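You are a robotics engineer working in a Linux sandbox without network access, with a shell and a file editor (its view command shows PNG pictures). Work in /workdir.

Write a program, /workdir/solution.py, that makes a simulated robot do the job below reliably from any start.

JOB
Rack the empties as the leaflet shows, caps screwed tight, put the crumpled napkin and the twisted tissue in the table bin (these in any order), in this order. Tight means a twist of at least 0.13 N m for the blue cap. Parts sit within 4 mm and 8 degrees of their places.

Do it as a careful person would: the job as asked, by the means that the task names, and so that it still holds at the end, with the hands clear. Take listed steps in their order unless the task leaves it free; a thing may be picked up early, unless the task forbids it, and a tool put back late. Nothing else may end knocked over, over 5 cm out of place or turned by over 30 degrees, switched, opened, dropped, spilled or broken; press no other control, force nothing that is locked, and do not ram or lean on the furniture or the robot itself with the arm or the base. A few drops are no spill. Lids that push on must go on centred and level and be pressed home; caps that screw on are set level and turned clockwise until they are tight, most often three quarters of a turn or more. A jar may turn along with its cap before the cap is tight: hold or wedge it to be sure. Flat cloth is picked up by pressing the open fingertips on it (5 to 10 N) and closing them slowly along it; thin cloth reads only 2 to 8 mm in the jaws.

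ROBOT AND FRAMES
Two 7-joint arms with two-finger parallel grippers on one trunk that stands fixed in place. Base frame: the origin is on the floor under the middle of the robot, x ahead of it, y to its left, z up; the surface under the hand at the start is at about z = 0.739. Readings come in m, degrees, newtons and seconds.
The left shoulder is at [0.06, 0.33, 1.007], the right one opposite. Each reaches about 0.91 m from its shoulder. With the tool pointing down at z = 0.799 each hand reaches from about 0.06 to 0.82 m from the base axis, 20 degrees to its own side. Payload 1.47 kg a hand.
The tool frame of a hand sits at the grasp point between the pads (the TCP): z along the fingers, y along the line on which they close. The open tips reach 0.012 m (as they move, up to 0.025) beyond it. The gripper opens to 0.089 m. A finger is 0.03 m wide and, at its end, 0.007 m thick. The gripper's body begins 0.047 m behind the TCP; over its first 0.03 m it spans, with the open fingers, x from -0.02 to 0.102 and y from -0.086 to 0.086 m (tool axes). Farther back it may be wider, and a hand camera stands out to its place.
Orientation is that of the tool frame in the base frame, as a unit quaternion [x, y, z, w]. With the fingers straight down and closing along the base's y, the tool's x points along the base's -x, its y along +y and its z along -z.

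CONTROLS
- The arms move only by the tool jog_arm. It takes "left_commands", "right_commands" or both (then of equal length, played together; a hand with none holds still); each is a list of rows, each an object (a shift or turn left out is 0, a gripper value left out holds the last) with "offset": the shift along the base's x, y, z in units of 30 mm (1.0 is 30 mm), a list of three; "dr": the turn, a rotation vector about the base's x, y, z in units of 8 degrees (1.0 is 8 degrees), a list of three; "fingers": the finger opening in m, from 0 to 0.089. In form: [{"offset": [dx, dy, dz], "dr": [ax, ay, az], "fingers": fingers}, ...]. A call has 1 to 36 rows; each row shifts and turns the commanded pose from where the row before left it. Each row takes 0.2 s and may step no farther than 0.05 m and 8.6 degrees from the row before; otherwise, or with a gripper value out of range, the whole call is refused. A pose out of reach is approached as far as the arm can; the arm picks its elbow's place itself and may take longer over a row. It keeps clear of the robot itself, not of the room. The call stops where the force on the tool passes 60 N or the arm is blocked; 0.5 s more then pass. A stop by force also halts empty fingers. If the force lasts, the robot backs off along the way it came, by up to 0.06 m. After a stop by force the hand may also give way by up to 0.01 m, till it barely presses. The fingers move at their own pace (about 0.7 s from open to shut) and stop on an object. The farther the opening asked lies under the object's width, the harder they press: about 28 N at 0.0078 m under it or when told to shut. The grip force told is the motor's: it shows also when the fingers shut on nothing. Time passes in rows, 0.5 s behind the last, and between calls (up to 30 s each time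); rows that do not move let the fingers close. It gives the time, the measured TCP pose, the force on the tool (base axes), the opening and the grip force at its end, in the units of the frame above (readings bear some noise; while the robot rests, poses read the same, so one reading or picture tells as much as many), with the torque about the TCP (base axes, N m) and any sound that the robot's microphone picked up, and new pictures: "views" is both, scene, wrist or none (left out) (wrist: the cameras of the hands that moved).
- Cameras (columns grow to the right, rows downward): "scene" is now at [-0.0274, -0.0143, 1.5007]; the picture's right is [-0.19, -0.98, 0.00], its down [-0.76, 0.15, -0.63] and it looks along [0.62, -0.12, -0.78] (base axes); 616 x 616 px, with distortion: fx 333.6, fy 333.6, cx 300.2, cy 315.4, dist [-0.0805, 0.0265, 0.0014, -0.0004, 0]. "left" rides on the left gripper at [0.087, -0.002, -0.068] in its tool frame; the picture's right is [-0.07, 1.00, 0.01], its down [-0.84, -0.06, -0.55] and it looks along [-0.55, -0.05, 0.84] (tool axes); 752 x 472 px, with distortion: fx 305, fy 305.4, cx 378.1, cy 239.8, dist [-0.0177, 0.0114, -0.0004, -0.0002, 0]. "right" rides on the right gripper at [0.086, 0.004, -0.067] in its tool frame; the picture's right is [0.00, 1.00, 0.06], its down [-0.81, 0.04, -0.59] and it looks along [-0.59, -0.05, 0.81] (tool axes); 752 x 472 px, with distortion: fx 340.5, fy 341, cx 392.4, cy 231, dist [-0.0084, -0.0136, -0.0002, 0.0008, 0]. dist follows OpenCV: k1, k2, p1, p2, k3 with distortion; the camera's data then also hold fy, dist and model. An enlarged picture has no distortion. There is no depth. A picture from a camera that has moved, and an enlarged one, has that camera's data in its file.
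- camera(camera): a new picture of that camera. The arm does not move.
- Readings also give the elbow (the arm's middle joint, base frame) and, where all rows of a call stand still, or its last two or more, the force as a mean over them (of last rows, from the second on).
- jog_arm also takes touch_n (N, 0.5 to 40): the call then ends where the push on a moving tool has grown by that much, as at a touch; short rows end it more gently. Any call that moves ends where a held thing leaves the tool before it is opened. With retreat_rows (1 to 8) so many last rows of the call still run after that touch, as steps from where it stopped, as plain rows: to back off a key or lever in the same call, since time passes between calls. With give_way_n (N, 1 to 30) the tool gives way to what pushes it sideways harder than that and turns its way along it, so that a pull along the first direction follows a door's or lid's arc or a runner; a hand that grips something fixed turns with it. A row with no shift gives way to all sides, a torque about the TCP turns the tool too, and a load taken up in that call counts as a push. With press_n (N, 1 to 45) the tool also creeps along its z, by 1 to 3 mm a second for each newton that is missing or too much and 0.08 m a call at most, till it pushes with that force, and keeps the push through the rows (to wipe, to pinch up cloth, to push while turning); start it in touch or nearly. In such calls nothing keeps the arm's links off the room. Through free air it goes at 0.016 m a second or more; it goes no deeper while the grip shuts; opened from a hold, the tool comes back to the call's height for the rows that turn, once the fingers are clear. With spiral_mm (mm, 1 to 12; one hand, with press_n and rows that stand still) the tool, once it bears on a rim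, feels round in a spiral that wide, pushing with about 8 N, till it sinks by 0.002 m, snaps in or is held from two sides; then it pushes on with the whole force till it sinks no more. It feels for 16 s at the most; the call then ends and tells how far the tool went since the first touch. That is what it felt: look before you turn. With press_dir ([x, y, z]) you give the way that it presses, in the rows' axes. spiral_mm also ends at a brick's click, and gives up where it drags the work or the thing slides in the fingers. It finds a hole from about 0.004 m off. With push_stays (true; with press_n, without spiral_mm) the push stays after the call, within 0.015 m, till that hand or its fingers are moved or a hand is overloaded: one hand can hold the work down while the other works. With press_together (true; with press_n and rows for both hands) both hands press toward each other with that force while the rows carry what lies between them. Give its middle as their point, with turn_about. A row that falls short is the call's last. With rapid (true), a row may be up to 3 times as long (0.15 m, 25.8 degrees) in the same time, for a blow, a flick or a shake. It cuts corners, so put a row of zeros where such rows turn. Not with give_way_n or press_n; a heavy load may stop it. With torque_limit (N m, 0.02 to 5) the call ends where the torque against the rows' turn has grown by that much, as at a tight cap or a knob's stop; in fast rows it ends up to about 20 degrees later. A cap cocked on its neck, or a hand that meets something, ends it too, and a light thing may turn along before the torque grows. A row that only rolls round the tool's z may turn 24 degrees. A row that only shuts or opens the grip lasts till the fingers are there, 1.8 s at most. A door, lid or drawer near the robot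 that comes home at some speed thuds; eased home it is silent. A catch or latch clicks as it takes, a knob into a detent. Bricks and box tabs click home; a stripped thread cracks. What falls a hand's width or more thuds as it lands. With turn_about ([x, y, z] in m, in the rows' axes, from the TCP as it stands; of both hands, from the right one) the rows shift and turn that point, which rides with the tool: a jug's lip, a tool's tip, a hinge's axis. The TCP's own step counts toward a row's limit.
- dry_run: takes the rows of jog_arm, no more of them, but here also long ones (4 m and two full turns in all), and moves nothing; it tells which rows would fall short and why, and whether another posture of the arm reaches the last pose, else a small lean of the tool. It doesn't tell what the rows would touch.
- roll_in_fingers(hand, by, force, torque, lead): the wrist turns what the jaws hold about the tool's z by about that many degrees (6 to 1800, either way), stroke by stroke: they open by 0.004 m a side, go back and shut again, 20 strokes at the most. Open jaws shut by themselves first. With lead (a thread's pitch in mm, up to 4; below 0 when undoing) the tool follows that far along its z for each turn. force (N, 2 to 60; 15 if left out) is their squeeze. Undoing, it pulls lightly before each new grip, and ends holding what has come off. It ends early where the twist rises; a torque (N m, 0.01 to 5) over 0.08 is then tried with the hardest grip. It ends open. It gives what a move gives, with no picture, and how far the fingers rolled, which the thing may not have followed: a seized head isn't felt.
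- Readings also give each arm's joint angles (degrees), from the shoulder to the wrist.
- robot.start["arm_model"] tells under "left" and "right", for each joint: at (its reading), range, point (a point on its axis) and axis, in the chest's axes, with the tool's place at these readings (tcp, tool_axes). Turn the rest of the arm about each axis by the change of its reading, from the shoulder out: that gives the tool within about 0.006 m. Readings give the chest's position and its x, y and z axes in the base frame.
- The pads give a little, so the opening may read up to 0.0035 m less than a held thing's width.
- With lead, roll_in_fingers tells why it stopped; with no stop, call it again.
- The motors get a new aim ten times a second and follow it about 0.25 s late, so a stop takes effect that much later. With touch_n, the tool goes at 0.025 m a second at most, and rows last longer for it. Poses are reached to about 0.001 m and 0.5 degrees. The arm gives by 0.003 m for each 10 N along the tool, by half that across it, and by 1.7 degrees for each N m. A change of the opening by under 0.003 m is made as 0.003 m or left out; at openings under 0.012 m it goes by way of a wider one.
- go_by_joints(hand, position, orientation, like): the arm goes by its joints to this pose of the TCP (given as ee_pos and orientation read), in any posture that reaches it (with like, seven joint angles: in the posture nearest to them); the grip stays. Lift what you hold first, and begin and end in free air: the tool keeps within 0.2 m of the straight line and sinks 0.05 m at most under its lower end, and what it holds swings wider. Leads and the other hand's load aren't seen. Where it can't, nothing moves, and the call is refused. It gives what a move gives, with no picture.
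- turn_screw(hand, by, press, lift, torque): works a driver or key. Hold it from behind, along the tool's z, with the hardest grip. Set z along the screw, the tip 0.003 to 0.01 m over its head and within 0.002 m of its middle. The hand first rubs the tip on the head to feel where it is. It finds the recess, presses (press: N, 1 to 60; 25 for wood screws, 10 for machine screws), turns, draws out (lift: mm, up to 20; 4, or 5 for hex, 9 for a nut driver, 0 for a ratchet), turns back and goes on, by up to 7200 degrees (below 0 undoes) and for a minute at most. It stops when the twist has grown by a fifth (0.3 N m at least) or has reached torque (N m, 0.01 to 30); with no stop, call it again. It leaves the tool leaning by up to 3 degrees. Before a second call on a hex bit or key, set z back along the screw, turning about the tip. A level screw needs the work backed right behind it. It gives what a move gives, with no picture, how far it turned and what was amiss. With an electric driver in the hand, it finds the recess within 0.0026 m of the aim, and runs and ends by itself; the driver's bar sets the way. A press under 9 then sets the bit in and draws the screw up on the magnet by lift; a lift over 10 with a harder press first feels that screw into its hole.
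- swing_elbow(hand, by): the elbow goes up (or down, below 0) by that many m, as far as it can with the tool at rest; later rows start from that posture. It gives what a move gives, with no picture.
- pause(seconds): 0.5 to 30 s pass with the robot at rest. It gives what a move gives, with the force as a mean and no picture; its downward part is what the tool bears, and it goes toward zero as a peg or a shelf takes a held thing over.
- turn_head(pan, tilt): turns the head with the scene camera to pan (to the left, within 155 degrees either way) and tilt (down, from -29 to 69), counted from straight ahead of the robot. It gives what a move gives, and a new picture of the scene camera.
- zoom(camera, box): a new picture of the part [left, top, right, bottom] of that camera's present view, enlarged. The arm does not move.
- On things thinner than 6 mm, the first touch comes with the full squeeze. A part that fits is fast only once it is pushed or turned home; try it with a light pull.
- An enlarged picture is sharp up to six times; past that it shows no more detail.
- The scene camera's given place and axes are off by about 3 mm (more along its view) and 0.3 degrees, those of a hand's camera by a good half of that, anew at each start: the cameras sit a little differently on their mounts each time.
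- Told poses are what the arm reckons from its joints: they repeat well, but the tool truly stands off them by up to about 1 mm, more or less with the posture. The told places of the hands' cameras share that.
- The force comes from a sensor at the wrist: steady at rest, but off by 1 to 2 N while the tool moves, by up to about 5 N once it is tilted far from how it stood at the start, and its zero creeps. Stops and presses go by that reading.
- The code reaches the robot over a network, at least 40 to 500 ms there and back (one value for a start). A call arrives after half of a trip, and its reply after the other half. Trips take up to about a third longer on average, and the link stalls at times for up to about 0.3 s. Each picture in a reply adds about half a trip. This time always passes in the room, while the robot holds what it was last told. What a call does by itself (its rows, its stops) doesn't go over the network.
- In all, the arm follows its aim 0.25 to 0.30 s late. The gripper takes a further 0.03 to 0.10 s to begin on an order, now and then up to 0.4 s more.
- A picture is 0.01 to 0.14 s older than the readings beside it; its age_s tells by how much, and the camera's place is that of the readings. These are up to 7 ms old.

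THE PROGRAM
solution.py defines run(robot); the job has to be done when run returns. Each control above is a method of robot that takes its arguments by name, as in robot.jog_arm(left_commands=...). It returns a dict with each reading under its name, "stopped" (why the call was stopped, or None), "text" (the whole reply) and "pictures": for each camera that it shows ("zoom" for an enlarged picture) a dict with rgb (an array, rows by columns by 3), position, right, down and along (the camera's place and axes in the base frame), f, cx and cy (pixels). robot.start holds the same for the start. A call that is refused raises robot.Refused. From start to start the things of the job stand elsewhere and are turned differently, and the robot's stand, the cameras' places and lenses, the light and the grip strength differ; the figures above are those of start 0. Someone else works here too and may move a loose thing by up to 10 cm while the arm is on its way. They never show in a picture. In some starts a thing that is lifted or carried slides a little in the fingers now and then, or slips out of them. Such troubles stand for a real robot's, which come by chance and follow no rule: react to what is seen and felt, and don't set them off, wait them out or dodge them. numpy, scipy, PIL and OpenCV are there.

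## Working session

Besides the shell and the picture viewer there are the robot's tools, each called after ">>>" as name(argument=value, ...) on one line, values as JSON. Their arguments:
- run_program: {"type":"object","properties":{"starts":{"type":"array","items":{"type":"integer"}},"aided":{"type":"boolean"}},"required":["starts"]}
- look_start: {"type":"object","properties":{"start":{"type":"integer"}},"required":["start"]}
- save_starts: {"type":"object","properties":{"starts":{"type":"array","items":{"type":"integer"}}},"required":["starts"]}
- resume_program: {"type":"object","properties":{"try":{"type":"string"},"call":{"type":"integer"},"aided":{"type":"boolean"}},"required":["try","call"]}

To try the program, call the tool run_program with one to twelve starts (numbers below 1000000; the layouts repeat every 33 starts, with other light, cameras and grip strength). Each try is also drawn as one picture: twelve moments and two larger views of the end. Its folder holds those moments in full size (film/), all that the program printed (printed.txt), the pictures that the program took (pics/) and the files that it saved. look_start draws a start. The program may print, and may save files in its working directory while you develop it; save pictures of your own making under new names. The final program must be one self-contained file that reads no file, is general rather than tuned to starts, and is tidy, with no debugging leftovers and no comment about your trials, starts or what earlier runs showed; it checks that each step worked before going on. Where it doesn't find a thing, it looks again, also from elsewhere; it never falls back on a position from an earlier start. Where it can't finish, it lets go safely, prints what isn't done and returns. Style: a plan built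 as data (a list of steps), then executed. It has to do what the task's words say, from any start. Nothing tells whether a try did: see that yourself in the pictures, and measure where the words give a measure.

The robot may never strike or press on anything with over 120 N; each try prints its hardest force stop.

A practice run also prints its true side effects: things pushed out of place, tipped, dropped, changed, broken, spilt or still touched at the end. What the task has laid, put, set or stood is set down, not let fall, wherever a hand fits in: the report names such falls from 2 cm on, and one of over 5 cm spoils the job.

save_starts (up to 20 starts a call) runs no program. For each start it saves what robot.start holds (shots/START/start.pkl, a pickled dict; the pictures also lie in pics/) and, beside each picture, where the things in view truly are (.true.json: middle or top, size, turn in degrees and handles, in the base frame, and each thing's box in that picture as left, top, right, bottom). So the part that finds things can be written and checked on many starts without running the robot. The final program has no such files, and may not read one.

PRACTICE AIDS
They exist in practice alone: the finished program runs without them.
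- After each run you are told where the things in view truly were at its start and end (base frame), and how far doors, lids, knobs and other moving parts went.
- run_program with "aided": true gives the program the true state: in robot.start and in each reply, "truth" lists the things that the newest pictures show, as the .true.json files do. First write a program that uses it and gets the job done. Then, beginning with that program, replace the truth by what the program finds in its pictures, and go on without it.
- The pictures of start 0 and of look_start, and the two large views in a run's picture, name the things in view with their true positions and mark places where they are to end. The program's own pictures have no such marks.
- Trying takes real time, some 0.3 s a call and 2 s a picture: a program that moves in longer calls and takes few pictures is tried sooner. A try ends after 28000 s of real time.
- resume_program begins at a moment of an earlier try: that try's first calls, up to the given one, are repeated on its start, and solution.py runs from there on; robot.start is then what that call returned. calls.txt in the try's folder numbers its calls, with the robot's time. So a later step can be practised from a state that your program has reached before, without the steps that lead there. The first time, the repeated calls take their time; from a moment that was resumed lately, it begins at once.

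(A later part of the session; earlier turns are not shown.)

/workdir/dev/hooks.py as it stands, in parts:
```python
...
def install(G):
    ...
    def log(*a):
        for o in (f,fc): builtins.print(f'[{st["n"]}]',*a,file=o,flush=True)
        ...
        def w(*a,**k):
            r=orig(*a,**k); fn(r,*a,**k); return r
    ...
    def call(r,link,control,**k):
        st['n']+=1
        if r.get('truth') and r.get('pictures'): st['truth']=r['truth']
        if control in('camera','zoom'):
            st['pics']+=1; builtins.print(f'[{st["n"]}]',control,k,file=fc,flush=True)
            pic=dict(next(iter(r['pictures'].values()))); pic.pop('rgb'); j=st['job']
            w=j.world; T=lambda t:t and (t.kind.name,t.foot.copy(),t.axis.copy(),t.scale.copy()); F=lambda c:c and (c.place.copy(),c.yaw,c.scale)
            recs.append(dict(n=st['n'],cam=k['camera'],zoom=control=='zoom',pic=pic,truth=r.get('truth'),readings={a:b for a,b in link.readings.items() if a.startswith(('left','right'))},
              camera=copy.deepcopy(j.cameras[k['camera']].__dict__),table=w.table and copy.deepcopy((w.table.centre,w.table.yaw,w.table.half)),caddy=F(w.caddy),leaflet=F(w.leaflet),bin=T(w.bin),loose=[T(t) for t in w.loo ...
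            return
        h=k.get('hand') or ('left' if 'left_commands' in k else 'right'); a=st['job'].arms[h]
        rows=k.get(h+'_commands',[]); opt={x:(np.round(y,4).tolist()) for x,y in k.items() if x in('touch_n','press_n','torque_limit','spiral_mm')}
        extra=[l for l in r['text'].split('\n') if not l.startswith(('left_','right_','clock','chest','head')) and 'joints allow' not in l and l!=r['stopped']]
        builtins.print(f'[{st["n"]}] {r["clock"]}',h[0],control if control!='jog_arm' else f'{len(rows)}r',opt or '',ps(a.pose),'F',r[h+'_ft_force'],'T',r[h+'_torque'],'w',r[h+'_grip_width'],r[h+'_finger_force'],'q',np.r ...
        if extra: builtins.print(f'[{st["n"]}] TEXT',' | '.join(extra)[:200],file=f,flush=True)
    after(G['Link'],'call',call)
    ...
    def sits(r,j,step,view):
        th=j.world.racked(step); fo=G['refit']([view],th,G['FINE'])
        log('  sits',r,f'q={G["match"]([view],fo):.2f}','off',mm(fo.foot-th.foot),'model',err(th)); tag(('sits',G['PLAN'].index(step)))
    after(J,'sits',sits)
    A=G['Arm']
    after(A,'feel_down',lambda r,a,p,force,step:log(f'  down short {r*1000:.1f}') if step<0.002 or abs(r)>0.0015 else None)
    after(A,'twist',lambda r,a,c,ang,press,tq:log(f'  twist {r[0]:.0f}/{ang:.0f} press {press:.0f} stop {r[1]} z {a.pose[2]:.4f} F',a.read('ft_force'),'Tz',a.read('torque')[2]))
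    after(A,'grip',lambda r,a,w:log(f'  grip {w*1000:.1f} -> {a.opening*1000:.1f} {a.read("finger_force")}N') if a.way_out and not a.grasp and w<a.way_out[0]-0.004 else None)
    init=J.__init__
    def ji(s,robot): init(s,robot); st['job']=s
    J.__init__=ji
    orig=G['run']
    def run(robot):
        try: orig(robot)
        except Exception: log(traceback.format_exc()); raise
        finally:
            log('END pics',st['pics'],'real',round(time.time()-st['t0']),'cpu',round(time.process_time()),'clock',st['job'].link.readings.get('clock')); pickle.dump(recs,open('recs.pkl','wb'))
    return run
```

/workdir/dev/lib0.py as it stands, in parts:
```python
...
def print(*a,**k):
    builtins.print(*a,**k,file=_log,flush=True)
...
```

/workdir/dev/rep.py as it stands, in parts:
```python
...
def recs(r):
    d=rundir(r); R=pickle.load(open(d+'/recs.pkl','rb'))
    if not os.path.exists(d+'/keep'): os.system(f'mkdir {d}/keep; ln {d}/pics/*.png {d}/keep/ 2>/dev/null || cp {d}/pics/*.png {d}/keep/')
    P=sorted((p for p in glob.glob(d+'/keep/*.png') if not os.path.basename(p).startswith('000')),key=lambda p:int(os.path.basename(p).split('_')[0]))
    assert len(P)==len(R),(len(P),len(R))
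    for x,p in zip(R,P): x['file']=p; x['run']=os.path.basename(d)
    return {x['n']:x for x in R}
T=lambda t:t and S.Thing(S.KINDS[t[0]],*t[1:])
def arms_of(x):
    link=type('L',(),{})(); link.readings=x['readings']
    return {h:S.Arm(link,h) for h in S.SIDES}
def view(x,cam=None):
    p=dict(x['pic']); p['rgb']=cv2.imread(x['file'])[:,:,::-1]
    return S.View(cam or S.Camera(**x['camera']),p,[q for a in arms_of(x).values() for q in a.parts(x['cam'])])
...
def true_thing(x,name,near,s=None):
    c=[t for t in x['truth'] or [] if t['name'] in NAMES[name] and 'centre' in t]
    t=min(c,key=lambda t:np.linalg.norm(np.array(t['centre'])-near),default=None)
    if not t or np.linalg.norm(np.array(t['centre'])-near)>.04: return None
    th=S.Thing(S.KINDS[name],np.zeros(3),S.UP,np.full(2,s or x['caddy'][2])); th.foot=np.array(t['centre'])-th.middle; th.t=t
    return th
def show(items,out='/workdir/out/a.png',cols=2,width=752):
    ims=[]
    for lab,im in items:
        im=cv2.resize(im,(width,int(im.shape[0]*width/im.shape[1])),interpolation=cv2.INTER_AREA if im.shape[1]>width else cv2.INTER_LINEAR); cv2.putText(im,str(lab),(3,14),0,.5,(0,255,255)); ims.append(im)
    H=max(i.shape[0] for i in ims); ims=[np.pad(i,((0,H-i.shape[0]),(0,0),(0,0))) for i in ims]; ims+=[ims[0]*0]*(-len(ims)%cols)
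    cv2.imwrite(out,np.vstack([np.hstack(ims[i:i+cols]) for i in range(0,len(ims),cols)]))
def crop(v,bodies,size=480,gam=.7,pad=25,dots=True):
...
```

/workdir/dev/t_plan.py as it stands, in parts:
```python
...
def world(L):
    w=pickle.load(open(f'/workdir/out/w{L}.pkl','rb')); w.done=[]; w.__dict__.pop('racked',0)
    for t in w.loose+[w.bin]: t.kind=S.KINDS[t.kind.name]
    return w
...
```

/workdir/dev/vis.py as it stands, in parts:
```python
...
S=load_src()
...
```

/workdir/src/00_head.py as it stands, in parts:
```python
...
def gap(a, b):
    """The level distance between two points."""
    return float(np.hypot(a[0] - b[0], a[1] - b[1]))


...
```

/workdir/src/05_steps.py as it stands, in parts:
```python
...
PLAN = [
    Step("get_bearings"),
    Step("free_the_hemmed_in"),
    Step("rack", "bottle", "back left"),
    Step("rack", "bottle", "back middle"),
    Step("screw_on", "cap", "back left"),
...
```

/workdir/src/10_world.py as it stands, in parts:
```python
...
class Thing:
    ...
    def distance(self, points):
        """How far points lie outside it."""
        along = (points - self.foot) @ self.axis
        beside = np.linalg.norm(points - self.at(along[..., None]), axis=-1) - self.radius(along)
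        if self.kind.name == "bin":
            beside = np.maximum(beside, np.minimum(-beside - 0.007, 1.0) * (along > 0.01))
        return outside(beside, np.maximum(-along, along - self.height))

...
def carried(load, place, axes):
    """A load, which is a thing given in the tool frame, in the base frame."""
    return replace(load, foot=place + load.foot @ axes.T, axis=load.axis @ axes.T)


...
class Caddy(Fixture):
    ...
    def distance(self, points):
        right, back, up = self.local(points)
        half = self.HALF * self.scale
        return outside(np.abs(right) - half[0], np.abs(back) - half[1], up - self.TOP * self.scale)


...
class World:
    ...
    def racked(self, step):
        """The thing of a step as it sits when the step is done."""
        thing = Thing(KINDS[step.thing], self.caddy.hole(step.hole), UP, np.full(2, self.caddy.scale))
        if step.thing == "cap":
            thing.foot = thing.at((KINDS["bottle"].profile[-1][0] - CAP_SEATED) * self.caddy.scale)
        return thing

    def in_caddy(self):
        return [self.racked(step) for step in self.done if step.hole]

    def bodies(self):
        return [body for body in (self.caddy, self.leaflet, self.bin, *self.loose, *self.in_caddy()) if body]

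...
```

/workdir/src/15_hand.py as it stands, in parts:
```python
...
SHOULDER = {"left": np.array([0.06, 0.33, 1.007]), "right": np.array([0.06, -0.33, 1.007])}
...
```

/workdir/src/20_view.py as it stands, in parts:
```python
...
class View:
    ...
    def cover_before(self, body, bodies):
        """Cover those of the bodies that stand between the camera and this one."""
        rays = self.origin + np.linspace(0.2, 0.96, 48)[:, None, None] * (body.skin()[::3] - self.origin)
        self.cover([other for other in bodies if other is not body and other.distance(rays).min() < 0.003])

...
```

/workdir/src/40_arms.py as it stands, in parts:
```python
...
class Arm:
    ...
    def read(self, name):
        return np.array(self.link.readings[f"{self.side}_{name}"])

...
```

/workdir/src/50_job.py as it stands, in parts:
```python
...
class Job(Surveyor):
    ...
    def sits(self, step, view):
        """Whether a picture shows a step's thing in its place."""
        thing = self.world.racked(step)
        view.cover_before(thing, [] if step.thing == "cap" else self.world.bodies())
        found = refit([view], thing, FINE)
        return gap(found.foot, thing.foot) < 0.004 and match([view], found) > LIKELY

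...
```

View /workdir/out/a.png

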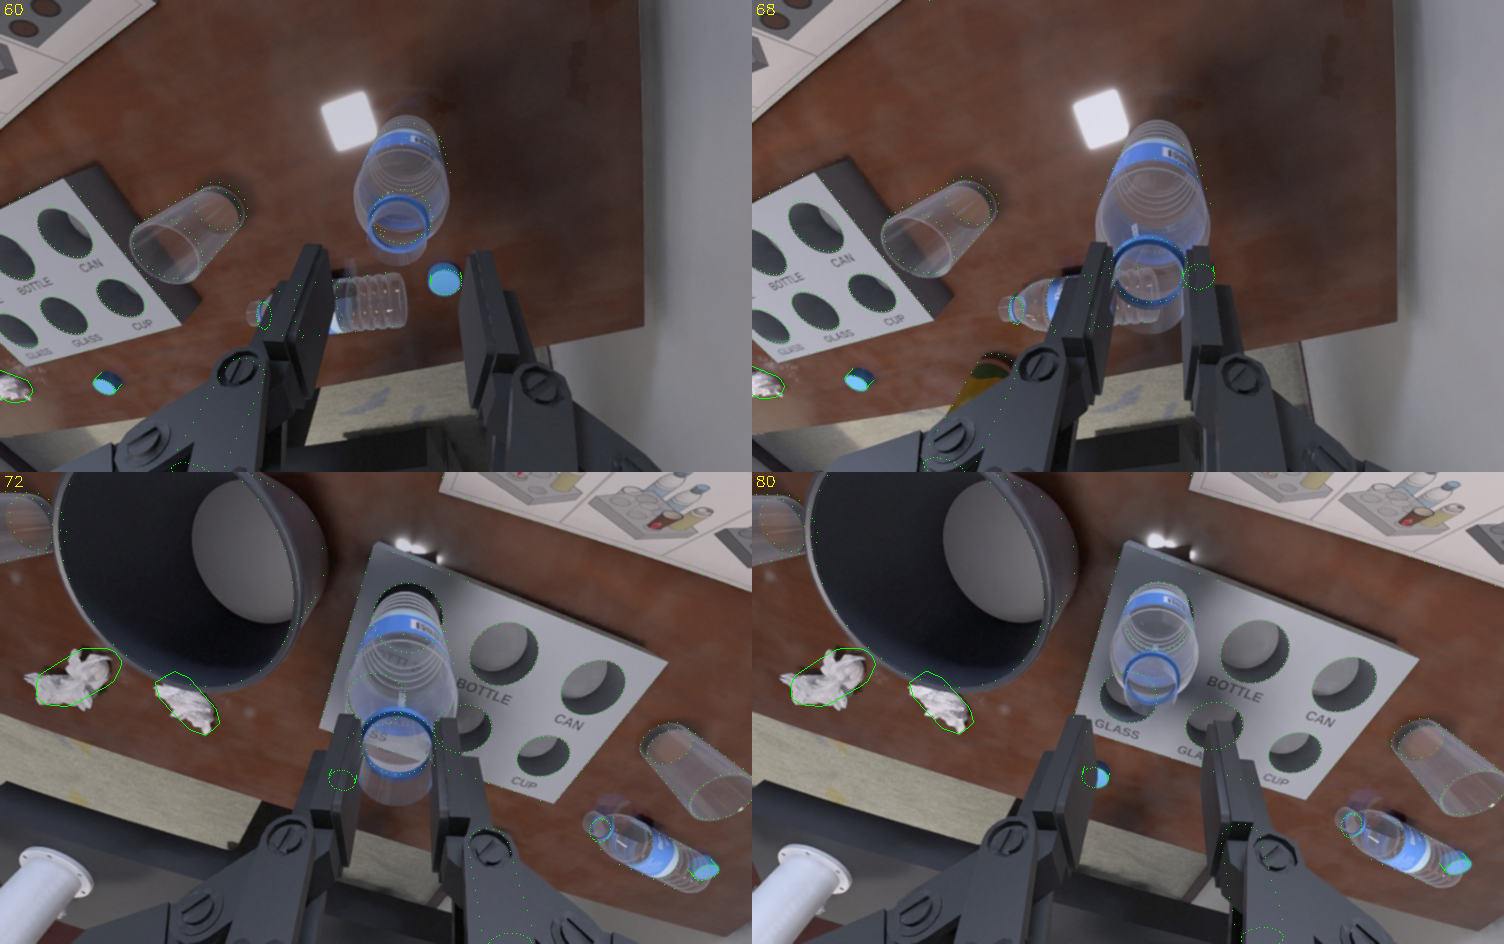

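```bash
cd /workdir && python3 - <<'E'
p='dev/hooks.py'; s=open(p).read()
s=s.replace("    init=J.__init__\n","""    flags=open('/workdir/dev/flags').read().split()
    if 'lenient' in flags:
        fl0=G['find_load']; G['find_load']=lambda v,load,*a:(fl0(v,load,*a),(load,1.0))[1]
        s0=J.sits; J.sits=lambda *a:(s0(*a),True)[1]
        G['LIKELY']=0.15
    init=J.__init__
""")
s=s.replace("and 'joints allow' not in l and l!=r['stopped']]","and 'joints allow' not in l and l!=r['stopped'] and control!='swing_elbow']")
s=s.replace("        if extra: builtins","        if st['job'].world.table: st['wall']=min(st.get('wall',1),float(st['job'].world.table.distance(a.read('elbow'))))\n        if extra: builtins")
s=s.replace("log('END pics'","log('END elbow-wall',round(st.get('wall',1),3),'pics'")
open(p,'w').write(s)
p='src/50_job.py'; s=open(p).read()
s=s.replace('''view.cover_before(thing, [] if step.thing == "cap" else self.world.bodies())''','''view.cover_before(thing, [other for other in self.world.in_caddy() if gap(other.foot, thing.foot) > 0.02])''')
open(p,'w').write(s)
E
echo lenient > dev/flags; dev/build; cd dev; python3 - <<'E'
from t_plan import *
print([round(float(world(L).table.distance(S.SHOULDER['right'])),2) for L in range(20)])
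E
```

```text
1863 solution.py
[0.44, 0.36, 0.46, 0.4, 0.38, 0.29, 0.33, 0.34, 0.34, 0.29, 0.38, 0.35, 0.3, 0.37, 0.44, 0.39, 0.36, 0.39, 0.3, 0.34]
```

>>> run_program(starts=[0,35,9], aided=true)

```text
start 0: the program ran to its end; ended at 810 s after 524 calls; force stops 0; side effects: none; picture: runs/018_start0/film.png
truly, at the start (base frame, m): drained bottle middle [0.659, -0.593, 0.826], turned -93.0 degrees; drained bottle middle [0.528, -0.457, 0.765], turned 178.0 degrees; drained can middle [0.439, -0.288, 0.807], turned -79.0 degrees; used tumbler middle [0.643, 0.282, 0.784], turned 72.0 degrees; used tumbler middle [0.659, -0.391, 0.784], turned 79.0 degrees; paper cup middle [0.818, 0.302, 0.776], turned 97.0 degrees; blue cap middle [0.513, -0.587, 0.747], turned 82.0 degrees; blue cap middle [0.474, -0.07, 0.747], turned -14.0 degrees; crumpled napkin middle [0.488, 0.242, 0.753]; twisted tissue middle [0.511, 0.12, 0.751]; table bin middle [0.687, 0.074, 0.803], turned 106.0 degrees; clearing caddy middle [0.649, -0.161, 0.759], turned -89.0 degrees
truly, at the end (base frame, m): drained bottle middle [0.693, -0.068, 0.832], turned -83.0 degrees; drained bottle middle [0.696, -0.159, 0.832], turned -121.0 degrees; drained can middle [0.694, -0.25, 0.813], turned -49.0 degrees; used tumbler middle [0.61, -0.071, 0.79], turned 34.0 degrees; used tumbler middle [0.611, -0.161, 0.79], turned 48.0 degrees; paper cup middle [0.613, -0.252, 0.782], turned -79.0 degrees; blue cap middle [0.693, -0.068, 0.914], turned 83.0 degrees; blue cap middle [0.696, -0.159, 0.914], turned -1.0 degrees; crumpled napkin middle [0.683, 0.05, 0.758]; table bin top [0.687, 0.074, 0.745], turned 106.0 degrees; twisted tissue middle [0.695, 0.072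, 0.758]
Done: get bearings
Done: free the hemmed in
Done: rack bottle (back left)
Done: rack bottle (back middle)
Done: screw on cap (back left)
Done: screw on cap (back middle)
Done: rack can (back right)
rack glass (front left): the glass is not where it was
Done: rack glass (front left)
Done: rack glass (front middle)
rack cup (front right): there is no clear way for the left arm
rack cup (front right): the cup is not where it was
rack cup (front right): the cup is not where it was
rack cup (front right): stopped in row 1 (right hand): the held thing left the tool; the commanded pose is now the measured one
Done: rack cup (front right)
Done: throw away paper
Done: throw away paper
Done: look it over

start 35: the program ran to its end; ended at 614 s after 414 calls; force stops 0; side effects: clr bottle is still touched; picture: runs/018_start35/film.png
truly, at the start (base frame, m): drained bottle middle [0.52, -0.308, 0.829], turned -56.0 degrees; drained bottle middle [0.473, -0.455, 0.769], turned 157.0 degrees; drained can middle [0.812, -0.236, 0.81], turned 22.0 degrees; used tumbler middle [0.672, 0.379, 0.787], turned -138.0 degrees; used tumbler middle [0.342, 0.046, 0.787], turned 121.0 degrees; paper cup middle [0.729, -0.249, 0.779], turned -51.0 degrees; blue cap middle [0.424, -0.015, 0.751], turned -180.0 degrees; blue cap middle [0.391, -0.26, 0.751], turned -133.0 degrees; crumpled napkin middle [0.376, 0.287, 0.757]; twisted tissue middle [0.414, 0.168, 0.755]; table bin middle [0.576, 0.194, 0.809], turned 17.0 degrees; clearing caddy middle [0.599, -0.078, 0.763], turned -111.0 degrees
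truly, at the end (base frame, m): drained bottle middle [0.673, -0.011, 0.835], turned -18.0 degrees; drained bottle middle [0.437, -0.341, 1.297], turned -67.0 degrees; drained can middle [0.812, -0.236, 0.81], turned 22.0 degrees; used tumbler middle [0.672, 0.379, 0.787], turned -138.0 degrees; used tumbler middle [0.342, 0.046, 0.787], turned 121.0 degrees; paper cup middle [0.729, -0.249, 0.779], turned -51.0 degrees; blue cap middle [0.424, -0.015, 0.751], turned -180.0 degrees; blue cap middle [0.391, -0.26, 0.751], turned -133.0 degrees; crumpled napkin middle [0.376, 0.287, 0.757]; twisted tissue middle [0.414, 0.168, 0.755]
Done: get bearings
Done: free the hemmed in
rack bottle (back left): the bottle has moved
rack bottle (back left): the bottle has moved
rack bottle (back left): it does not go all the way down
rack bottle (back left): it does not go all the way down
Done: rack bottle (back left)
rack bottle (back middle): it does not go all the way down
rack bottle (back middle): it does not go all the way down
rack bottle (back middle): it does not go all the way down
rack bottle (back middle): it does not go all the way down
rack bottle (back middle): it does not go all the way down
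rack bottle (back middle): it does not go all the way down
it does not go all the way down
Not done: rack bottle (back middle); screw on cap (back left); screw on cap (back middle); rack can (back right); rack glass (front left); rack glass (front middle); rack cup (front right); throw away paper; throw away paper; look it over

start 9: the program ran to its end; ended at 880 s after 532 calls; force stops 0; side effects: none; picture: runs/018_start9/film.png
truly, at the start (base frame, m): drained bottle middle [0.529, 0.065, 0.818], turned -1.0 degrees; drained bottle middle [0.612, -0.216, 0.759], turned -172.0 degrees; drained can middle [0.713, -0.132, 0.8], turned -44.0 degrees; used tumbler middle [0.68, 0.565, 0.777], turned -126.0 degrees; used tumbler middle [0.501, 0.268, 0.777], turned -1.0 degrees; paper cup middle [0.87, -0.194, 0.77], turned -29.0 degrees; blue cap middle [0.501, 0.201, 0.742], turned 8.0 degrees; blue cap middle [0.458, 0.163, 0.742], turned 25.0 degrees; crumpled napkin middle [0.485, 0.479, 0.748]; table bin top [0.664, 0.375, 0.74], turned -169.0 degrees; twisted tissue middle [0.527, 0.362, 0.746]; table bin middle [0.664, 0.375, 0.797], turned -169.0 degrees; clearing caddy middle [0.691, 0.126, 0.754], turned -73.0 degrees
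truly, at the end (base frame, m): drained bottle middle [0.708, 0.224, 0.824], turned -11.0 degrees; drained bottle middle [0.733, 0.139, 0.824], turned 31.0 degrees; drained can middle [0.713, -0.132, 0.8], turned -44.0 degrees; used tumbler middle [0.68, 0.565, 0.777], turned -126.0 degrees; used tumbler middle [0.501, 0.268, 0.777], turned -1.0 degrees; paper cup middle [0.87, -0.194, 0.77], turned -29.0 degrees; blue cap middle [0.733, 0.139, 0.903], turned 134.0 degrees; blue cap middle [0.708, 0.224, 0.903], turned -75.0 degrees; crumpled napkin middle [0.485, 0.479, 0.748]; table bin top [0.664, 0.375, 0.74], turned -169.0 degrees; twisted tissue middle [0.527, 0.362, 0.746]
Done: get bearings
Done: free the hemmed in
Done: rack bottle (back left)
rack bottle (back middle): the bottle has moved
rack bottle (back middle): the bottle is not where it was
Done: rack bottle (back middle)
Done: screw on cap (back left)
screw on cap (back middle): the cap does not go over the neck
screw on cap (back middle): it does not go all the way down
screw on cap (back middle): it does not go all the way down
Done: screw on cap (back middle)
rack can (back right): the can is not where it was
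rack can (back right): the can is not where it was
rack can (back right): the can is not where it was
rack can (back right): the can is not where it was
rack can (back right): the can is not where it was
rack can (back right): the can is not where it was
Not done: rack can (back right); rack glass (front left); rack glass (front middle); rack cup (front right); throw away paper; throw away paper; look it over
```

```bash
cd /workdir; tail -n +9 runs/018_start0/log.txt | cut -c1-150 | grep -v 'Done:'
```

```text
[56]   transfer right bottle tilt 8.0 pick(0.660 -0.595 0.924 -20 8) -> Stand(0.693 -0.069 0.745)
[60]   spot bottle q=0.40 err[0.5 -0.9 0.2] tilt 0/0.0 moved [-2.7 1.4 -0.0]
[63]   spot bottle q=0.41 err[0.3 0.4 0.2] tilt 0/0.0 moved [-0.2 1.3 0.0]
[64]   grip 21.9 -> 25.3 8.0N
[66]   load bottle q=0.84 err[-2.2 0.7 -0.9] tilt 0/0.6 dfoot [-3.4 0.0 1.4]
[71]   load bottle q=0.80 err[-2.4 -0.4 -2.7] tilt 0/0.7 dfoot [-4.9 0.1 2.4]
[71]   caddy q=0.84 err[0.2 0.3 0.6] yaw 0.0 s 1.010/1.007
[75]   down short 2.6
[76]   load bottle q=0.79 err[-1.6 -0.6 2.5] tilt 0/1.6 dfoot [-4.6 0.4 -2.4]
[79]   sits True q=0.36 off [-0.3 -0.3 -0.0] model err[0.0 0.0 0.3] tilt 0/0.0
[79]   transfer right bottle tilt -55.0 pick(0.531 -0.436 0.774 -97 35) -> Stand(0.472 -0.186 0.739)
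[85]   spot bottle q=0.51 err[0.9 0.7 2.7] tilt 92/90.0 moved [-0.1 -1.5 0.3]
[88]   spot bottle q=0.50 err[1.3 5.2 2.7] tilt 92/90.0 moved [0.4 4.5 0.0]
[89]   grip 50.5 -> 52.5 4.4N
[91]   load bottle q=0.57 err[1.6 6.0 -5.3] tilt 92/84.8 dfoot [-12.8 -0.0 10.6]
[98]   load bottle q=0.69 err[-1.2 -5.3 4.6] tilt 1/1.6 dfoot [-5.0 0.3 3.5]
[103]   down short 4.0
[104]   load bottle q=0.69 err[-1.9 -5.8 3.7] tilt 1/2.1 dfoot [-4.0 0.2 2.9]
[106]   transfer right bottle tilt 0.0 pick(0.472 -0.186 0.924 20 0) -> Stand(0.695 -0.160 0.745)
[109]   spot bottle q=0.40 err[0.8 0.2 0.2] tilt 0/0.0 moved [-0.3 -1.1 0.0]
[114]   spot bottle q=0.42 err[0.4 -0.1 0.2] tilt 0/0.0 moved [-0.4 -0.3 0.0]
[115]   grip 21.9 -> 24.8 8.5N
[117]   load bottle q=0.77 err[-0.9 0.3 -0.2] tilt 0/0.2 dfoot [-0.6 0.2 -0.7]
[120]   load bottle q=0.80 err[-7.7 -1.6 -11.2] tilt 0/1.4 dfoot [-5.6 0.1 11.8]
[120]   caddy q=0.79 err[0.1 0.3 0.6] yaw -0.1 s 1.010/1.007
[123]   down short 1.6
[124]   load bottle q=0.78 err[-1.4 0.4 -2.7] tilt 0/1.3 dfoot [1.1 0.0 2.5]
[127]   sits True q=0.34 off [-0.6 -0.8 -0.0] model err[-1.5 0.1 0.3] tilt 0/0.0
[127]   transfer right cap tilt 8.0 pick(0.513 -0.587 0.768 -30 8) -> Neck(0.693 -0.069 0.907)
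[131]   spot cap q=0.81 err[0.6 -0.3 -0.0] tilt 0/0.0 moved [-0.8 0.4 0.0]
[134]   spot cap q=0.82 err[0.6 -0.4 -0.0] tilt 0/0.0 moved [0.0 -0.1 0.0]
[135]   grip 20.9 -> 32.8 27.6N
[137]   load cap q=0.78 err[1.6 -0.1 1.6] tilt 0/0.6 dfoot [0.3 0.1 -1.0]
[141]   load cap q=0.74 err[0.1 1.1 1.0] tilt 0/0.3 dfoot [0.4 0.3 -0.5]
[145]   down short 12.7
[147]   load cap q=0.77 err[0.5 0.4 0.4] tilt 0/0.1 dfoot [-0.4 0.2 -0.1]
[150]   down short 4.7
[151]   twist 130/130 press 6 stop False z 0.9388 F [-0.3 -0.1  5.7] Tz 0.01
[157]   grip 20.9 -> 32.8 28.1N
[158]   twist 130/130 press 6 stop False z 0.9378 F [-0.4  0.9  4.9] Tz 0.04
[164]   grip 20.9 -> 32.5 27.5N
[165]   twist 129/130 press 20 stop False z 0.9352 F [-2.1  0.  20.6] Tz 0.03
[173]   grip 20.9 -> 32.5 27.9N
[174]   twist 82/130 press 20 stop True z 0.9344 F [-0.8 -0.9  2. ] Tz -0.01
[175]   twist 8/48 press 20 stop True z 0.9345 F [-0.5 -0.8  2.2] Tz 0.0
[178]   sits True q=0.82 off [0.2 1.4 0.0] model err[0.1 -1.1 0.1] tilt 0/0.0
[178]   transfer right cap tilt 0.0 pick(0.474 -0.070 0.767 30 0) -> Neck(0.695 -0.160 0.907)
[183]   spot cap q=0.82 err[0.6 -0.1 -0.0] tilt 0/0.0 moved [0.5 -0.4 0.0]
[186]   spot cap q=0.82 err[0.5 0.1 -0.0] tilt 0/0.0 moved [-0.1 0.2 0.0]
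[187]   grip 20.9 -> 32.5 28.2N
[189]   load cap q=0.77 err[0.3 0.3 0.2] tilt 0/0.1 dfoot [-1.1 0.2 -0.5]
[193]   load cap q=0.73 err[0.8 0.1 -0.2] tilt 1/0.9 dfoot [-1.0 0.1 0.5]
[195]   down short 4.1
[196]   twist 140/140 press 6 stop False z 0.9368 F [-0.6 -0.3  5.3] Tz 0.02
[197]   twist 140/140 press 6 stop False z 0.9354 F [-0.4 -0.1  5.8] Tz 0.01
[207]   grip 20.9 -> 32.8 28.1N
[208]   twist 140/140 press 20 stop False z 0.9332 F [-1.5  0.4 19.6] Tz 0.02
[209]   twist 52/140 press 20 stop True z 0.9333 F [-0.4 -0.4  1.6] Tz -0.01
[210]   twist 5/98 press 20 stop True z 0.9332 F [-1.  -0.4  1.9] Tz -0.01
[213]   sits True q=0.79 off [1.2 0.2 0.0] model err[-1.5 -0.9 0.1] tilt 0/0.0
[213]   transfer right can tilt 0.0 pick(0.439 -0.289 0.869 10 0) -> Stand(0.696 -0.251 0.745)
[219]   spot can q=0.41 err[0.9 -0.7 -0.0] tilt 0/0.0 moved [0.6 -0.1 -0.0]
[223]   spot can q=0.70 err[0.1 -0.6 -0.0] tilt 0/0.0 moved [-0.8 0.0 0.0]
[224]   grip 47.1 -> 52.5 13.5N
[226]   load can q=0.84 err[-0.5 -0.4 -0.8] tilt 1/0.6 dfoot [-0.9 0.2 1.1]
[230]   load can q=0.82 err[0.6 -0.5 -0.2] tilt 1/0.2 dfoot [-0.6 0.0 0.7]
[230]   caddy q=0.72 err[0.0 0.2 0.6] yaw -0.1 s 1.010/1.007
[232]   down short 2.4
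[233]   load can q=0.79 err[0.2 -0.4 -0.2] tilt 1/0.1 dfoot [-0.3 0.3 0.7]
[236]   sits True q=0.24 off [-0.7 0.3 0.0] model err[1.9 -1.0 0.1] tilt 0/0.0
[236]   transfer left glass tilt 16.0 pick(0.641 0.284 0.824 0 16) -> Stand(0.609 -0.071 0.745)
[241]   spot glass q=0.10 err[-0.2 0.6 -0.2] tilt 0/0.0 moved [-1.2 -1.5 0.0]
[241] >> rack glass (front left): the glass is not where it was
[253]   caddy q=0.97 (0.649 -0.160 0.739) 0.9 1.010
[253]   survey {'thorough': False} missing {} cup3 pap7 pap2 gla3 gla2
[253]   transfer left glass tilt 16.0 pick(0.641 0.284 0.824 0 16) -> Stand(0.610 -0.070 0.745)
[256]   spot glass q=0.20 err[-0.9 0.6 -0.2] tilt 0/0.0 moved [-1.9 -1.4 0.0]
[259]   spot glass q=0.26 err[-1.5 0.2 -0.2] tilt 0/0.0 moved [-0.5 -0.3 0.0]
[260]   grip 55.5 -> 57.3 18.2N
[262]   load glass q=0.74 err[-0.8 -0.1 1.6] tilt 0/1.0 dfoot [1.2 -0.7 -1.3]
[265]   load glass q=0.79 err[0.1 0.4 0.2] tilt 0/0.8 dfoot [1.3 -0.9 -0.7]
[265]   caddy q=0.77 err[0.8 0.0 0.6] yaw -0.2 s 1.010/1.007
[270]   down short 2.3
[271]   load glass q=0.71 err[-0.7 0.6 0.8] tilt 1/0.1 dfoot [-0.0 -0.5 -0.7]
[274]   sits False q=0.00 off [0.4 1.0 0.0] model err[0.1 0.4 -0.1] tilt 0/0.0
[274]   transfer right glass tilt 8.0 pick(0.661 -0.392 0.824 -10 8) -> Stand(0.611 -0.162 0.745)
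[280]   spot glass q=0.49 err[0.6 -1.4 -0.2] tilt 0/0.0 moved [-2.3 -0.0 0.0]
[285]   spot glass q=0.57 err[-1.6 -1.0 -0.2] tilt 0/0.0 moved [-2.2 0.4 0.0]
[286]   grip 55.5 -> 57.5 18.8N
[288]   load glass q=0.70 err[-0.1 -0.0 1.0] tilt 0/1.2 dfoot [0.3 0.1 -1.2]
[293]   load glass q=0.73 err[-0.7 0.4 1.3] tilt 0/1.0 dfoot [0.4 0.1 -1.4]
[293]   caddy q=0.71 err[0.4 0.4 0.6] yaw -0.1 s 1.010/1.007
[296]   down short 1.7
[297]   load glass q=0.59 err[0.4 0.2 0.6] tilt 0/1.1 dfoot [0.6 0.3 -1.0]
[300]   sits True q=0.23 off [-0.4 0.6 0.0] model err[0.0 -0.2 -0.1] tilt 0/0.0
[300]   transfer left cup tilt 32.0 pick(0.815 0.304 0.811 0 32) -> Stand(0.613 -0.252 0.745)
[306]   spot cup q=0.29 err[1.8 1.8 -0.3] tilt 0/0.0 moved [-0.7 0.3 -0.0]
[311]   spot cup q=0.46 err[1.9 1.5 -0.3] tilt 0/0.0 moved [0.0 -0.4 0.0]
[312]   grip 51.5 -> 52.0 0.7N
[314]   load cup q=0.77 err[-3.6 -1.2 -2.8] tilt 0/2.0 dfoot [-4.4 0.0 1.0]
[314] >> rack cup (front right): there is no clear way for the left arm
[315]   load cup q=0.69 err[0.9 -0.8 5.0] tilt 0/1.1 dfoot [1.8 -0.4 -4.2]
[318]   load cup q=0.84 err[0.1 -2.1 3.4] tilt 0/4.3 dfoot [4.1 -0.2 -0.5]
[323]   down short 1.8
[324]   load cup q=0.72 err[-0.9 0.3 3.1] tilt 0/0.4 dfoot [0.1 -0.4 -4.0]
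[338]   caddy q=0.94 (0.649 -0.160 0.739) 1.0 1.010
[338]   survey {'thorough': False} missing {} pap7 pap2 cup2
[338]   transfer right cup tilt 8.0 pick(0.450 -0.035 0.811 40 8) -> Stand(0.613 -0.252 0.745)
[341]   spot cup q=0.28 err[-0.2 -2.4 -0.3] tilt 0/0.0 moved [-2.1 -3.5 0.0]
[344]   spot cup q=0.14 err[-0.2 -2.5 -0.3] tilt 0/0.0 moved [0.1 -0.1 0.0]
[344] >> rack cup (front right): the cup is not where it was
[381]   caddy q=0.96 (0.649 -0.160 0.739) 0.9 1.010
[381]   survey {'thorough': True} missing {} pap5 pap2 cup2
[381]   transfer right cup tilt 8.0 pick(0.446 -0.037 0.811 40 8) -> Stand(0.613 -0.252 0.745)
[384]   spot cup q=0.28 err[-0.6 -1.9 -0.3] tilt 0/0.0 moved [1.0 -0.9 0.0]
[387]   spot cup q=0.15 err[-0.8 -0.6 -0.3] tilt 0/0.0 moved [-0.2 1.3 0.0]
[387] >> rack cup (front right): the cup is not where it was
[399]   caddy q=0.94 (0.649 -0.160 0.739) 0.9 1.010
[399]   survey {'thorough': False} missing {} pap6 pap1 cup2
[399]   transfer right cup tilt 8.0 pick(0.450 -0.035 0.811 40 8) -> Stand(0.613 -0.252 0.745)
[402]   spot cup q=0.27 err[-0.8 -1.9 -0.3] tilt 0/0.0 moved [-2.5 -2.3 0.0]
[405]   spot cup q=0.18 err[-0.2 -0.9 -0.3] tilt 0/0.0 moved [0.6 1.0 0.0]
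[406]   grip 51.5 -> 51.5 1.0N
[407] >> rack cup (front right): stopped in row 1 (right hand): the held thing left the tool; the commanded pose is now the measured one
[409]   load cup q=0.86 err[-2.2 -1.4 -0.1] tilt 0/1.2 dfoot [-1.7 0.1 -0.9]
[411]   load cup q=0.86 err[-1.8 -1.0 0.6] tilt 1/1.6 dfoot [-1.2 -0.1 -0.6]
[413]   down short 0.9
[414]   load cup q=0.81 err[-2.0 -1.3 -0.6] tilt 0/1.0 dfoot [-1.5 -0.0 -1.0]
[451]   caddy q=0.96 (0.649 -0.160 0.739) 0.9 1.010
[451]   survey {'thorough': True} missing {} pap5 pap2 cup2
[451]   transfer right cup tilt 8.0 pick(0.449 -0.058 0.811 30 8) -> Stand(0.613 -0.252 0.745)
[454]   spot cup q=0.27 err[-0.4 -2.3 -0.3] tilt 0/0.0 moved [-1.0 -4.1 0.0]
[459]   spot cup q=0.31 err[-0.9 -2.6 -0.3] tilt 0/0.0 moved [-0.5 -0.3 0.0]
[460]   grip 51.5 -> 52.0 1.9N
[462]   load cup q=0.86 err[-2.4 -1.8 0.6] tilt 0/1.0 dfoot [-0.7 -0.0 0.5]
[466]   load cup q=0.86 err[-1.9 2.5 -0.4] tilt 1/0.7 dfoot [-1.1 0.1 0.5]
[466]   caddy q=0.58 err[0.1 1.0 0.6] yaw -0.0 s 1.010/1.007
[469]   down short 2.0
[470]   load cup q=0.86 err[-0.9 2.1 -0.1] tilt 0/1.0 dfoot [-3.0 0.1 -0.5]
[473]   sits False q=0.00 off [-0.3 0.6 0.0] model err[-0.8 0.5 -0.2] tilt 0/0.0
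[473]   transfer left paper tilt 0.0 pick(0.493 0.244 0.766 -45 0) -> Drop(0.687 0.075 0.739)
[478]   spot paper q=1.00 err[1.3 6.2 1.4] moved [-3.6 3.8 0.0]
[483]   grip 12.0 -> 16.0 14.8N
[488]   spot bin q=0.51 err[6.3 -3.0 2.2] tilt 0/0.0 moved [6.0 -3.7 1.4]
[490]   spot bin q=0.50 err[6.3 0.3 1.7] tilt 0/0.0 moved [-0.0 3.2 -0.5]
[494]   transfer left paper tilt 0.0 pick(0.510 0.119 0.766 51 0) -> Drop(0.693 0.074 0.739)
[498]   spot paper q=1.00 err[-3.4 -4.1 3.4] moved [-2.1 -2.7 0.0]
[502]   grip 12.0 -> 15.2 10.3N
[507]   spot bin q=0.58 err[5.5 -1.8 0.7] tilt 0/0.0 moved [-0.8 -2.1 -1.0]
[508]   spot bin q=0.58 err[3.7 -1.8 0.2] tilt 0/0.0 moved [-1.8 0.0 -0.5]
[509]   down short -1.7
[524]   caddy q=0.88 (0.649 -0.160 0.739) 0.9 1.010
[524]   survey  missing {} 
[524] END elbow-wall 0.271 pics 167 real 868 cpu 99 clock 809.4
```

View /workdir/runs/018_start0/film.png

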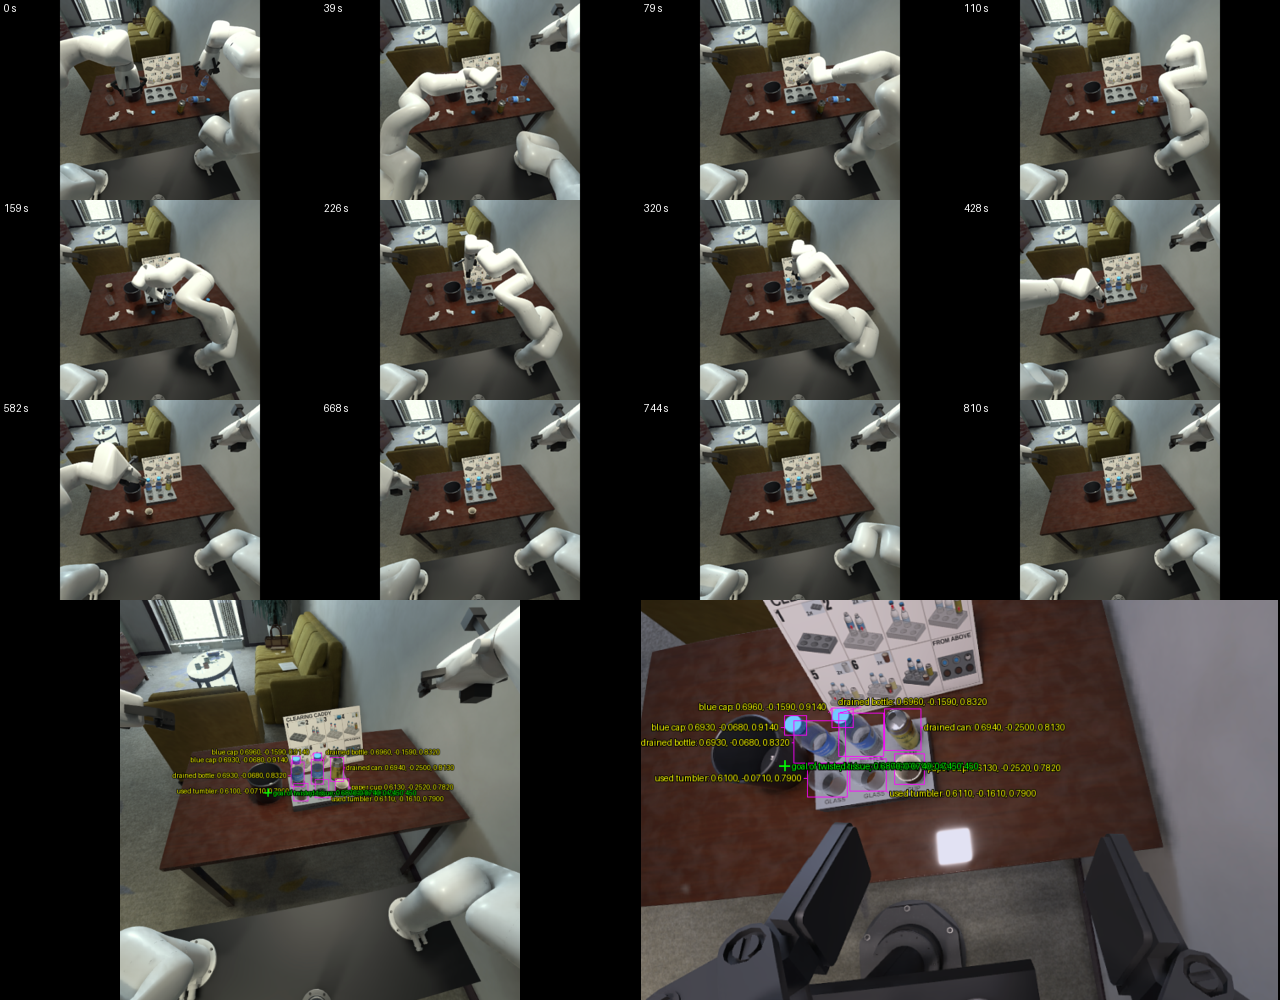

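```bash
cd /workdir
grep -v 'Done:\|caddy q' runs/018_start35/log.txt | cut -c1-140 | head -42; echo; grep -v 'Done:\|caddy q\|twist\|grip' runs/018_start9/log.txt | cut -c1-140 | sed -n '3,4p;12,22p;48,66p;96,104p'
```

```text
[19]   survey  missing {} cup3 can2 bot2 bot3 pap4 pap5 cap2 cap2 gla1 gla2
[23]   down short 12.5
[24]   level 0.7438 true 0.7430
[46]   trued (0.599 -0.079 0.744) -21.1 0.997 scene[-1.2 -0.9 1.6 -0.6 0.3 -3.3] left[-0.5 -1.0 0.6 -0.4 -0.1 0.4] right[-0.7 0.8 -0.0 0.8 -
[54]   survey  missing {} cup2 can1 bot3 bot3 pap6 pap5 cap1 cap1 gla1 gla2
[54]   transfer right bottle tilt 8.0 pick(0.518 -0.311 0.926 0 8) -> Stand(0.673 -0.011 0.750)
[57]   spot bottle q=0.26 err[-7.9 -0.6 0.5] tilt 0/0.0 moved [-7.6 2.0 0.0]
[61]   spot bottle q=0.24 err[0.7 -0.8 0.5] tilt 0/0.0 moved [8.6 -0.2 -0.0]
[61] >> rack bottle (back left): the bottle has moved
[73]   survey {'thorough': False} missing {} cup2 can1 bot3 bot3 pap5 pap5 cap1 cap1 gla1 gla2
[73]   transfer right bottle tilt 8.0 pick(0.518 -0.311 0.926 0 8) -> Stand(0.673 -0.011 0.750)
[76]   spot bottle q=0.25 err[-7.8 -0.8 0.5] tilt 0/0.0 moved [-7.5 1.8 0.0]
[79]   spot bottle q=0.26 err[0.4 -0.9 0.5] tilt 0/0.0 moved [8.2 -0.1 -0.0]
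[79] >> rack bottle (back left): the bottle has moved
[109]   survey {'thorough': True} missing {} cup2 can1 bot3 bot2 pap4 pap1 cap1 cap1 gla0 gla1
[109]   transfer right bottle tilt 8.0 pick(0.517 -0.310 0.926 0 8) -> Stand(0.673 -0.011 0.750)
[112]   spot bottle q=0.27 err[-8.0 -1.0 0.5] tilt 0/0.0 moved [-7.1 0.7 0.0]
[117]   spot bottle q=0.26 err[-12.4 -0.8 0.5] tilt 0/0.0 moved [-4.4 0.2 0.0]
[118]   grip 21.6 -> 25.3 9.2N
[120]   load bottle q=0.79 err[-2.4 -0.9 -5.9] tilt 1/0.4 dfoot [7.0 -0.5 6.8]
[123]   load bottle q=0.77 err[-3.5 -3.1 -7.9] tilt 1/0.7 dfoot [1.5 -0.1 9.5]
[127]   down short 28.5
[128]   load bottle q=0.76 err[-3.1 -2.8 -8.2] tilt 1/0.9 dfoot [1.0 -0.2 8.4]
[130]   load bottle q=0.76 err[-3.1 -3.4 -8.2] tilt 1/1.0 dfoot [1.5 -0.2 8.7]
[134]   down short 28.6
[135]   load bottle q=0.78 err[-3.2 -2.7 -8.7] tilt 1/1.0 dfoot [-0.5 -0.1 8.8]
[137]   load bottle q=0.74 err[-1.8 -1.7 2.4] tilt 1/3.6 dfoot [0.2 -0.2 -3.3]
[140]   down short 28.1
[141]   load bottle q=0.78 err[-3.4 -2.4 -6.8] tilt 2/2.4 dfoot [-3.3 -0.4 5.9]
[142] >> rack bottle (back left): it does not go all the way down
[143]   load bottle q=0.79 err[-2.7 -2.3 -6.8] tilt 2/2.2 dfoot [-3.0 -0.0 6.5]
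[146]   load bottle q=0.80 err[-0.6 -1.9 -1.4] tilt 3/4.2 dfoot [-2.7 -0.4 1.2]
[151]   down short 2.2
[152]   load bottle q=0.80 err[-2.0 -3.0 -8.6] tilt 2/2.7 dfoot [-4.0 -0.0 7.7]
[164]   survey {'thorough': False} missing {} cup2 can1 bot3 pap6 pap4 cap1 cap1 gla1 gla2 bot0
[164]   transfer left bottle tilt 8.0 pick(0.468 0.080 0.926 -30 8) -> Stand(0.673 -0.011 0.750)
[167]   spot bottle q=0.38 err[-0.1 -0.8 0.5] tilt 0/0.0 moved [-0.0 -0.4 -0.0]
[172]   spot bottle q=0.24 err[0.7 -1.2 0.5] tilt 0/0.0 moved [0.8 -0.4 -0.0]
[173]   grip 21.6 -> 25.3 9.9N
[175]   load bottle q=0.79 err[-0.8 0.4 -2.1] tilt 1/0.1 dfoot [-1.4 0.4 1.4]
[178]   load bottle q=0.80 err[-1.5 0.1 3.9] tilt 2/0.1 dfoot [-1.1 0.4 3.6]
[181]   down short 30.2

[24]   level 0.7352 true 0.7340
[44]   trued (0.692 0.127 0.735) 17.1 0.976 scene[0.0 -0.4 -0.4 2.2 -2.3 -1.4] left[1.7 -0.5 -0.4 0.1 -0.9 1.8] right[-0.1 -1.5 -1.7 -0.0 -1
[69]   load bottle q=0.79 err[0.7 1.3 2.7] tilt 1/1.5 dfoot [4.0 0.1 -1.3]
[71]   load bottle q=0.77 err[-0.2 1.0 -0.2] tilt 1/0.5 dfoot [2.7 -0.0 -1.2]
[76]   down short 2.6
[77]   load bottle q=0.80 err[0.0 0.3 2.0] tilt 0/0.6 dfoot [-0.2 0.3 -0.4]
[80]   sits True q=0.28 off [0.4 -0.6 0.0] model err[-0.9 1.6 1.2] tilt 0/0.0
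[80]   transfer right bottle tilt 75.0 pick(0.610 -0.198 0.770 92 -15) -> Stand(0.558 -0.107 0.735)
[85]   spot bottle q=0.52 err[3.2 -16.3 3.7] tilt 92/90.0 moved [4.3 -18.6 0.0]
[90]   spot bottle q=0.40 err[0.6 5.4 3.7] tilt 92/90.0 moved [-2.7 21.6 0.0]
[94]   spot bottle q=0.45 err[-1.2 -14.9 3.7] tilt 92/90.0 moved [-1.7 -20.2 -0.0]
[98]   spot bottle q=0.19 err[-2.1 -6.8 3.7] tilt 92/90.0 moved [-0.9 8.1 0.0]
[98] >> rack bottle (back middle): the bottle has moved
[210]   spot cap q=0.82 err[1.2 0.5 0.7] tilt 0/0.0 moved [-0.4 -0.1 0.0]
[213]   load cap q=0.81 err[0.4 -0.8 0.9] tilt 1/0.9 dfoot [-1.2 -0.2 0.3]
[218]   load cap q=0.77 err[-0.2 -0.6 1.2] tilt 0/0.5 dfoot [-0.1 0.3 0.3]
[222]   down short 11.8
[224]   load cap q=0.78 err[0.7 -0.1 1.0] tilt 0/1.4 dfoot [-2.2 0.3 0.1]
[229]   down short 4.8
[256]   sits True q=0.77 off [1.4 -1.2 0.0] model err[-0.6 1.1 1.2] tilt 0/0.0
[256]   transfer left cap tilt 16.0 pick(0.499 0.199 0.766 70 16) -> Neck(0.733 0.141 0.897)
[261]   spot cap q=0.82 err[0.3 -0.3 0.7] tilt 0/0.0 moved [0.8 -1.2 0.0]
[265]   spot cap q=0.67 err[0.4 -1.0 0.7] tilt 0/0.0 moved [0.2 -0.7 0.0]
[268]   load cap q=0.85 err[0.9 0.3 3.2] tilt 1/0.2 dfoot [1.7 0.1 -0.6]
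[271]   load cap q=0.83 err[-0.1 -0.1 2.1] tilt 2/0.7 dfoot [1.9 0.0 2.7]
[276]   down short 14.8
[278]   load cap q=0.84 err[0.9 1.2 3.1] tilt 2/1.1 dfoot [2.8 -0.1 2.7]
[282]   down short 15.3
[284]   load cap q=0.81 err[1.1 0.7 3.7] tilt 2/1.5 dfoot [2.8 -0.1 3.2]
[289]   down short 15.0
[290] >> screw on cap (back middle): the cap does not go over the neck
[291]   load cap q=0.89 err[-2.9 -3.3 -6.3] tilt 2/8.0 dfoot [-6.2 -0.2 9.6]
[352]   down short 5.8
[353]   load cap q=0.84 err[2.4 -0.3 4.0] tilt 0/0.7 dfoot [3.9 -0.3 1.8]
[366]   survey {'thorough': False} missing {} cup1 can1 pap8 pap1 gla3 gla2 cap0
[366]   transfer left cap tilt 16.0 pick(0.508 0.038 0.766 -10 16) -> Neck(0.733 0.140 0.897)
[369]   spot cap q=0.82 err[0.3 0.4 0.7] tilt 0/0.0 moved [0.7 0.2 0.0]
[374]   spot cap q=0.82 err[0.9 0.2 0.7] tilt 0/0.0 moved [0.6 -0.2 0.0]
[377]   load cap q=0.84 err[1.4 0.2 3.4] tilt 0/0.3 dfoot [1.2 -0.2 -1.7]
[380]   load cap q=0.81 err[-0.3 -0.0 1.2] tilt 1/0.8 dfoot [-0.1 -0.2 0.2]
[383]   down short 4.7
```

```bash
cd /workdir/dev && cat > crops.py <<'E'
from rep import *
# crops.py run:n[:kind] ...
items=[]; C={}
for a in sys.argv[1:]:
    r,n,*k=a.split(':'); R=C.setdefault(r,None) or recs(r); C[r]=R; x=R[int(n)]; v=view(x); w=world(x); A=arms_of(x)
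    tg=x['tags'][0]
    if k: b=w.racked(S.PLAN[int(k[0])])
    elif tg[0]=='spot': b=min(w.loose+[w.bin],key=lambda t:np.linalg.norm(t.middle-tg[2]))
    elif tg[0]=='load': b=S.carried(T(x['loads'][x['cam']]),*A[x['cam']].frame)
    else: b=w.racked(S.PLAN[tg[1]])
    if b.upright: b=true_thing(x,b.kind.name,b.middle) or b
    items.append((a,crop(v,[b],480,dots=not os.environ.get('NODOTS'))))
show(items,cols=4,width=480)
E
python3 crops.py 018_start0:60 018_start0:71 018_start35:57 018_start35:123 018_start0:141:2 018_start0:141 018_start9:85 018_start0:98
```

```text
(no output)
```

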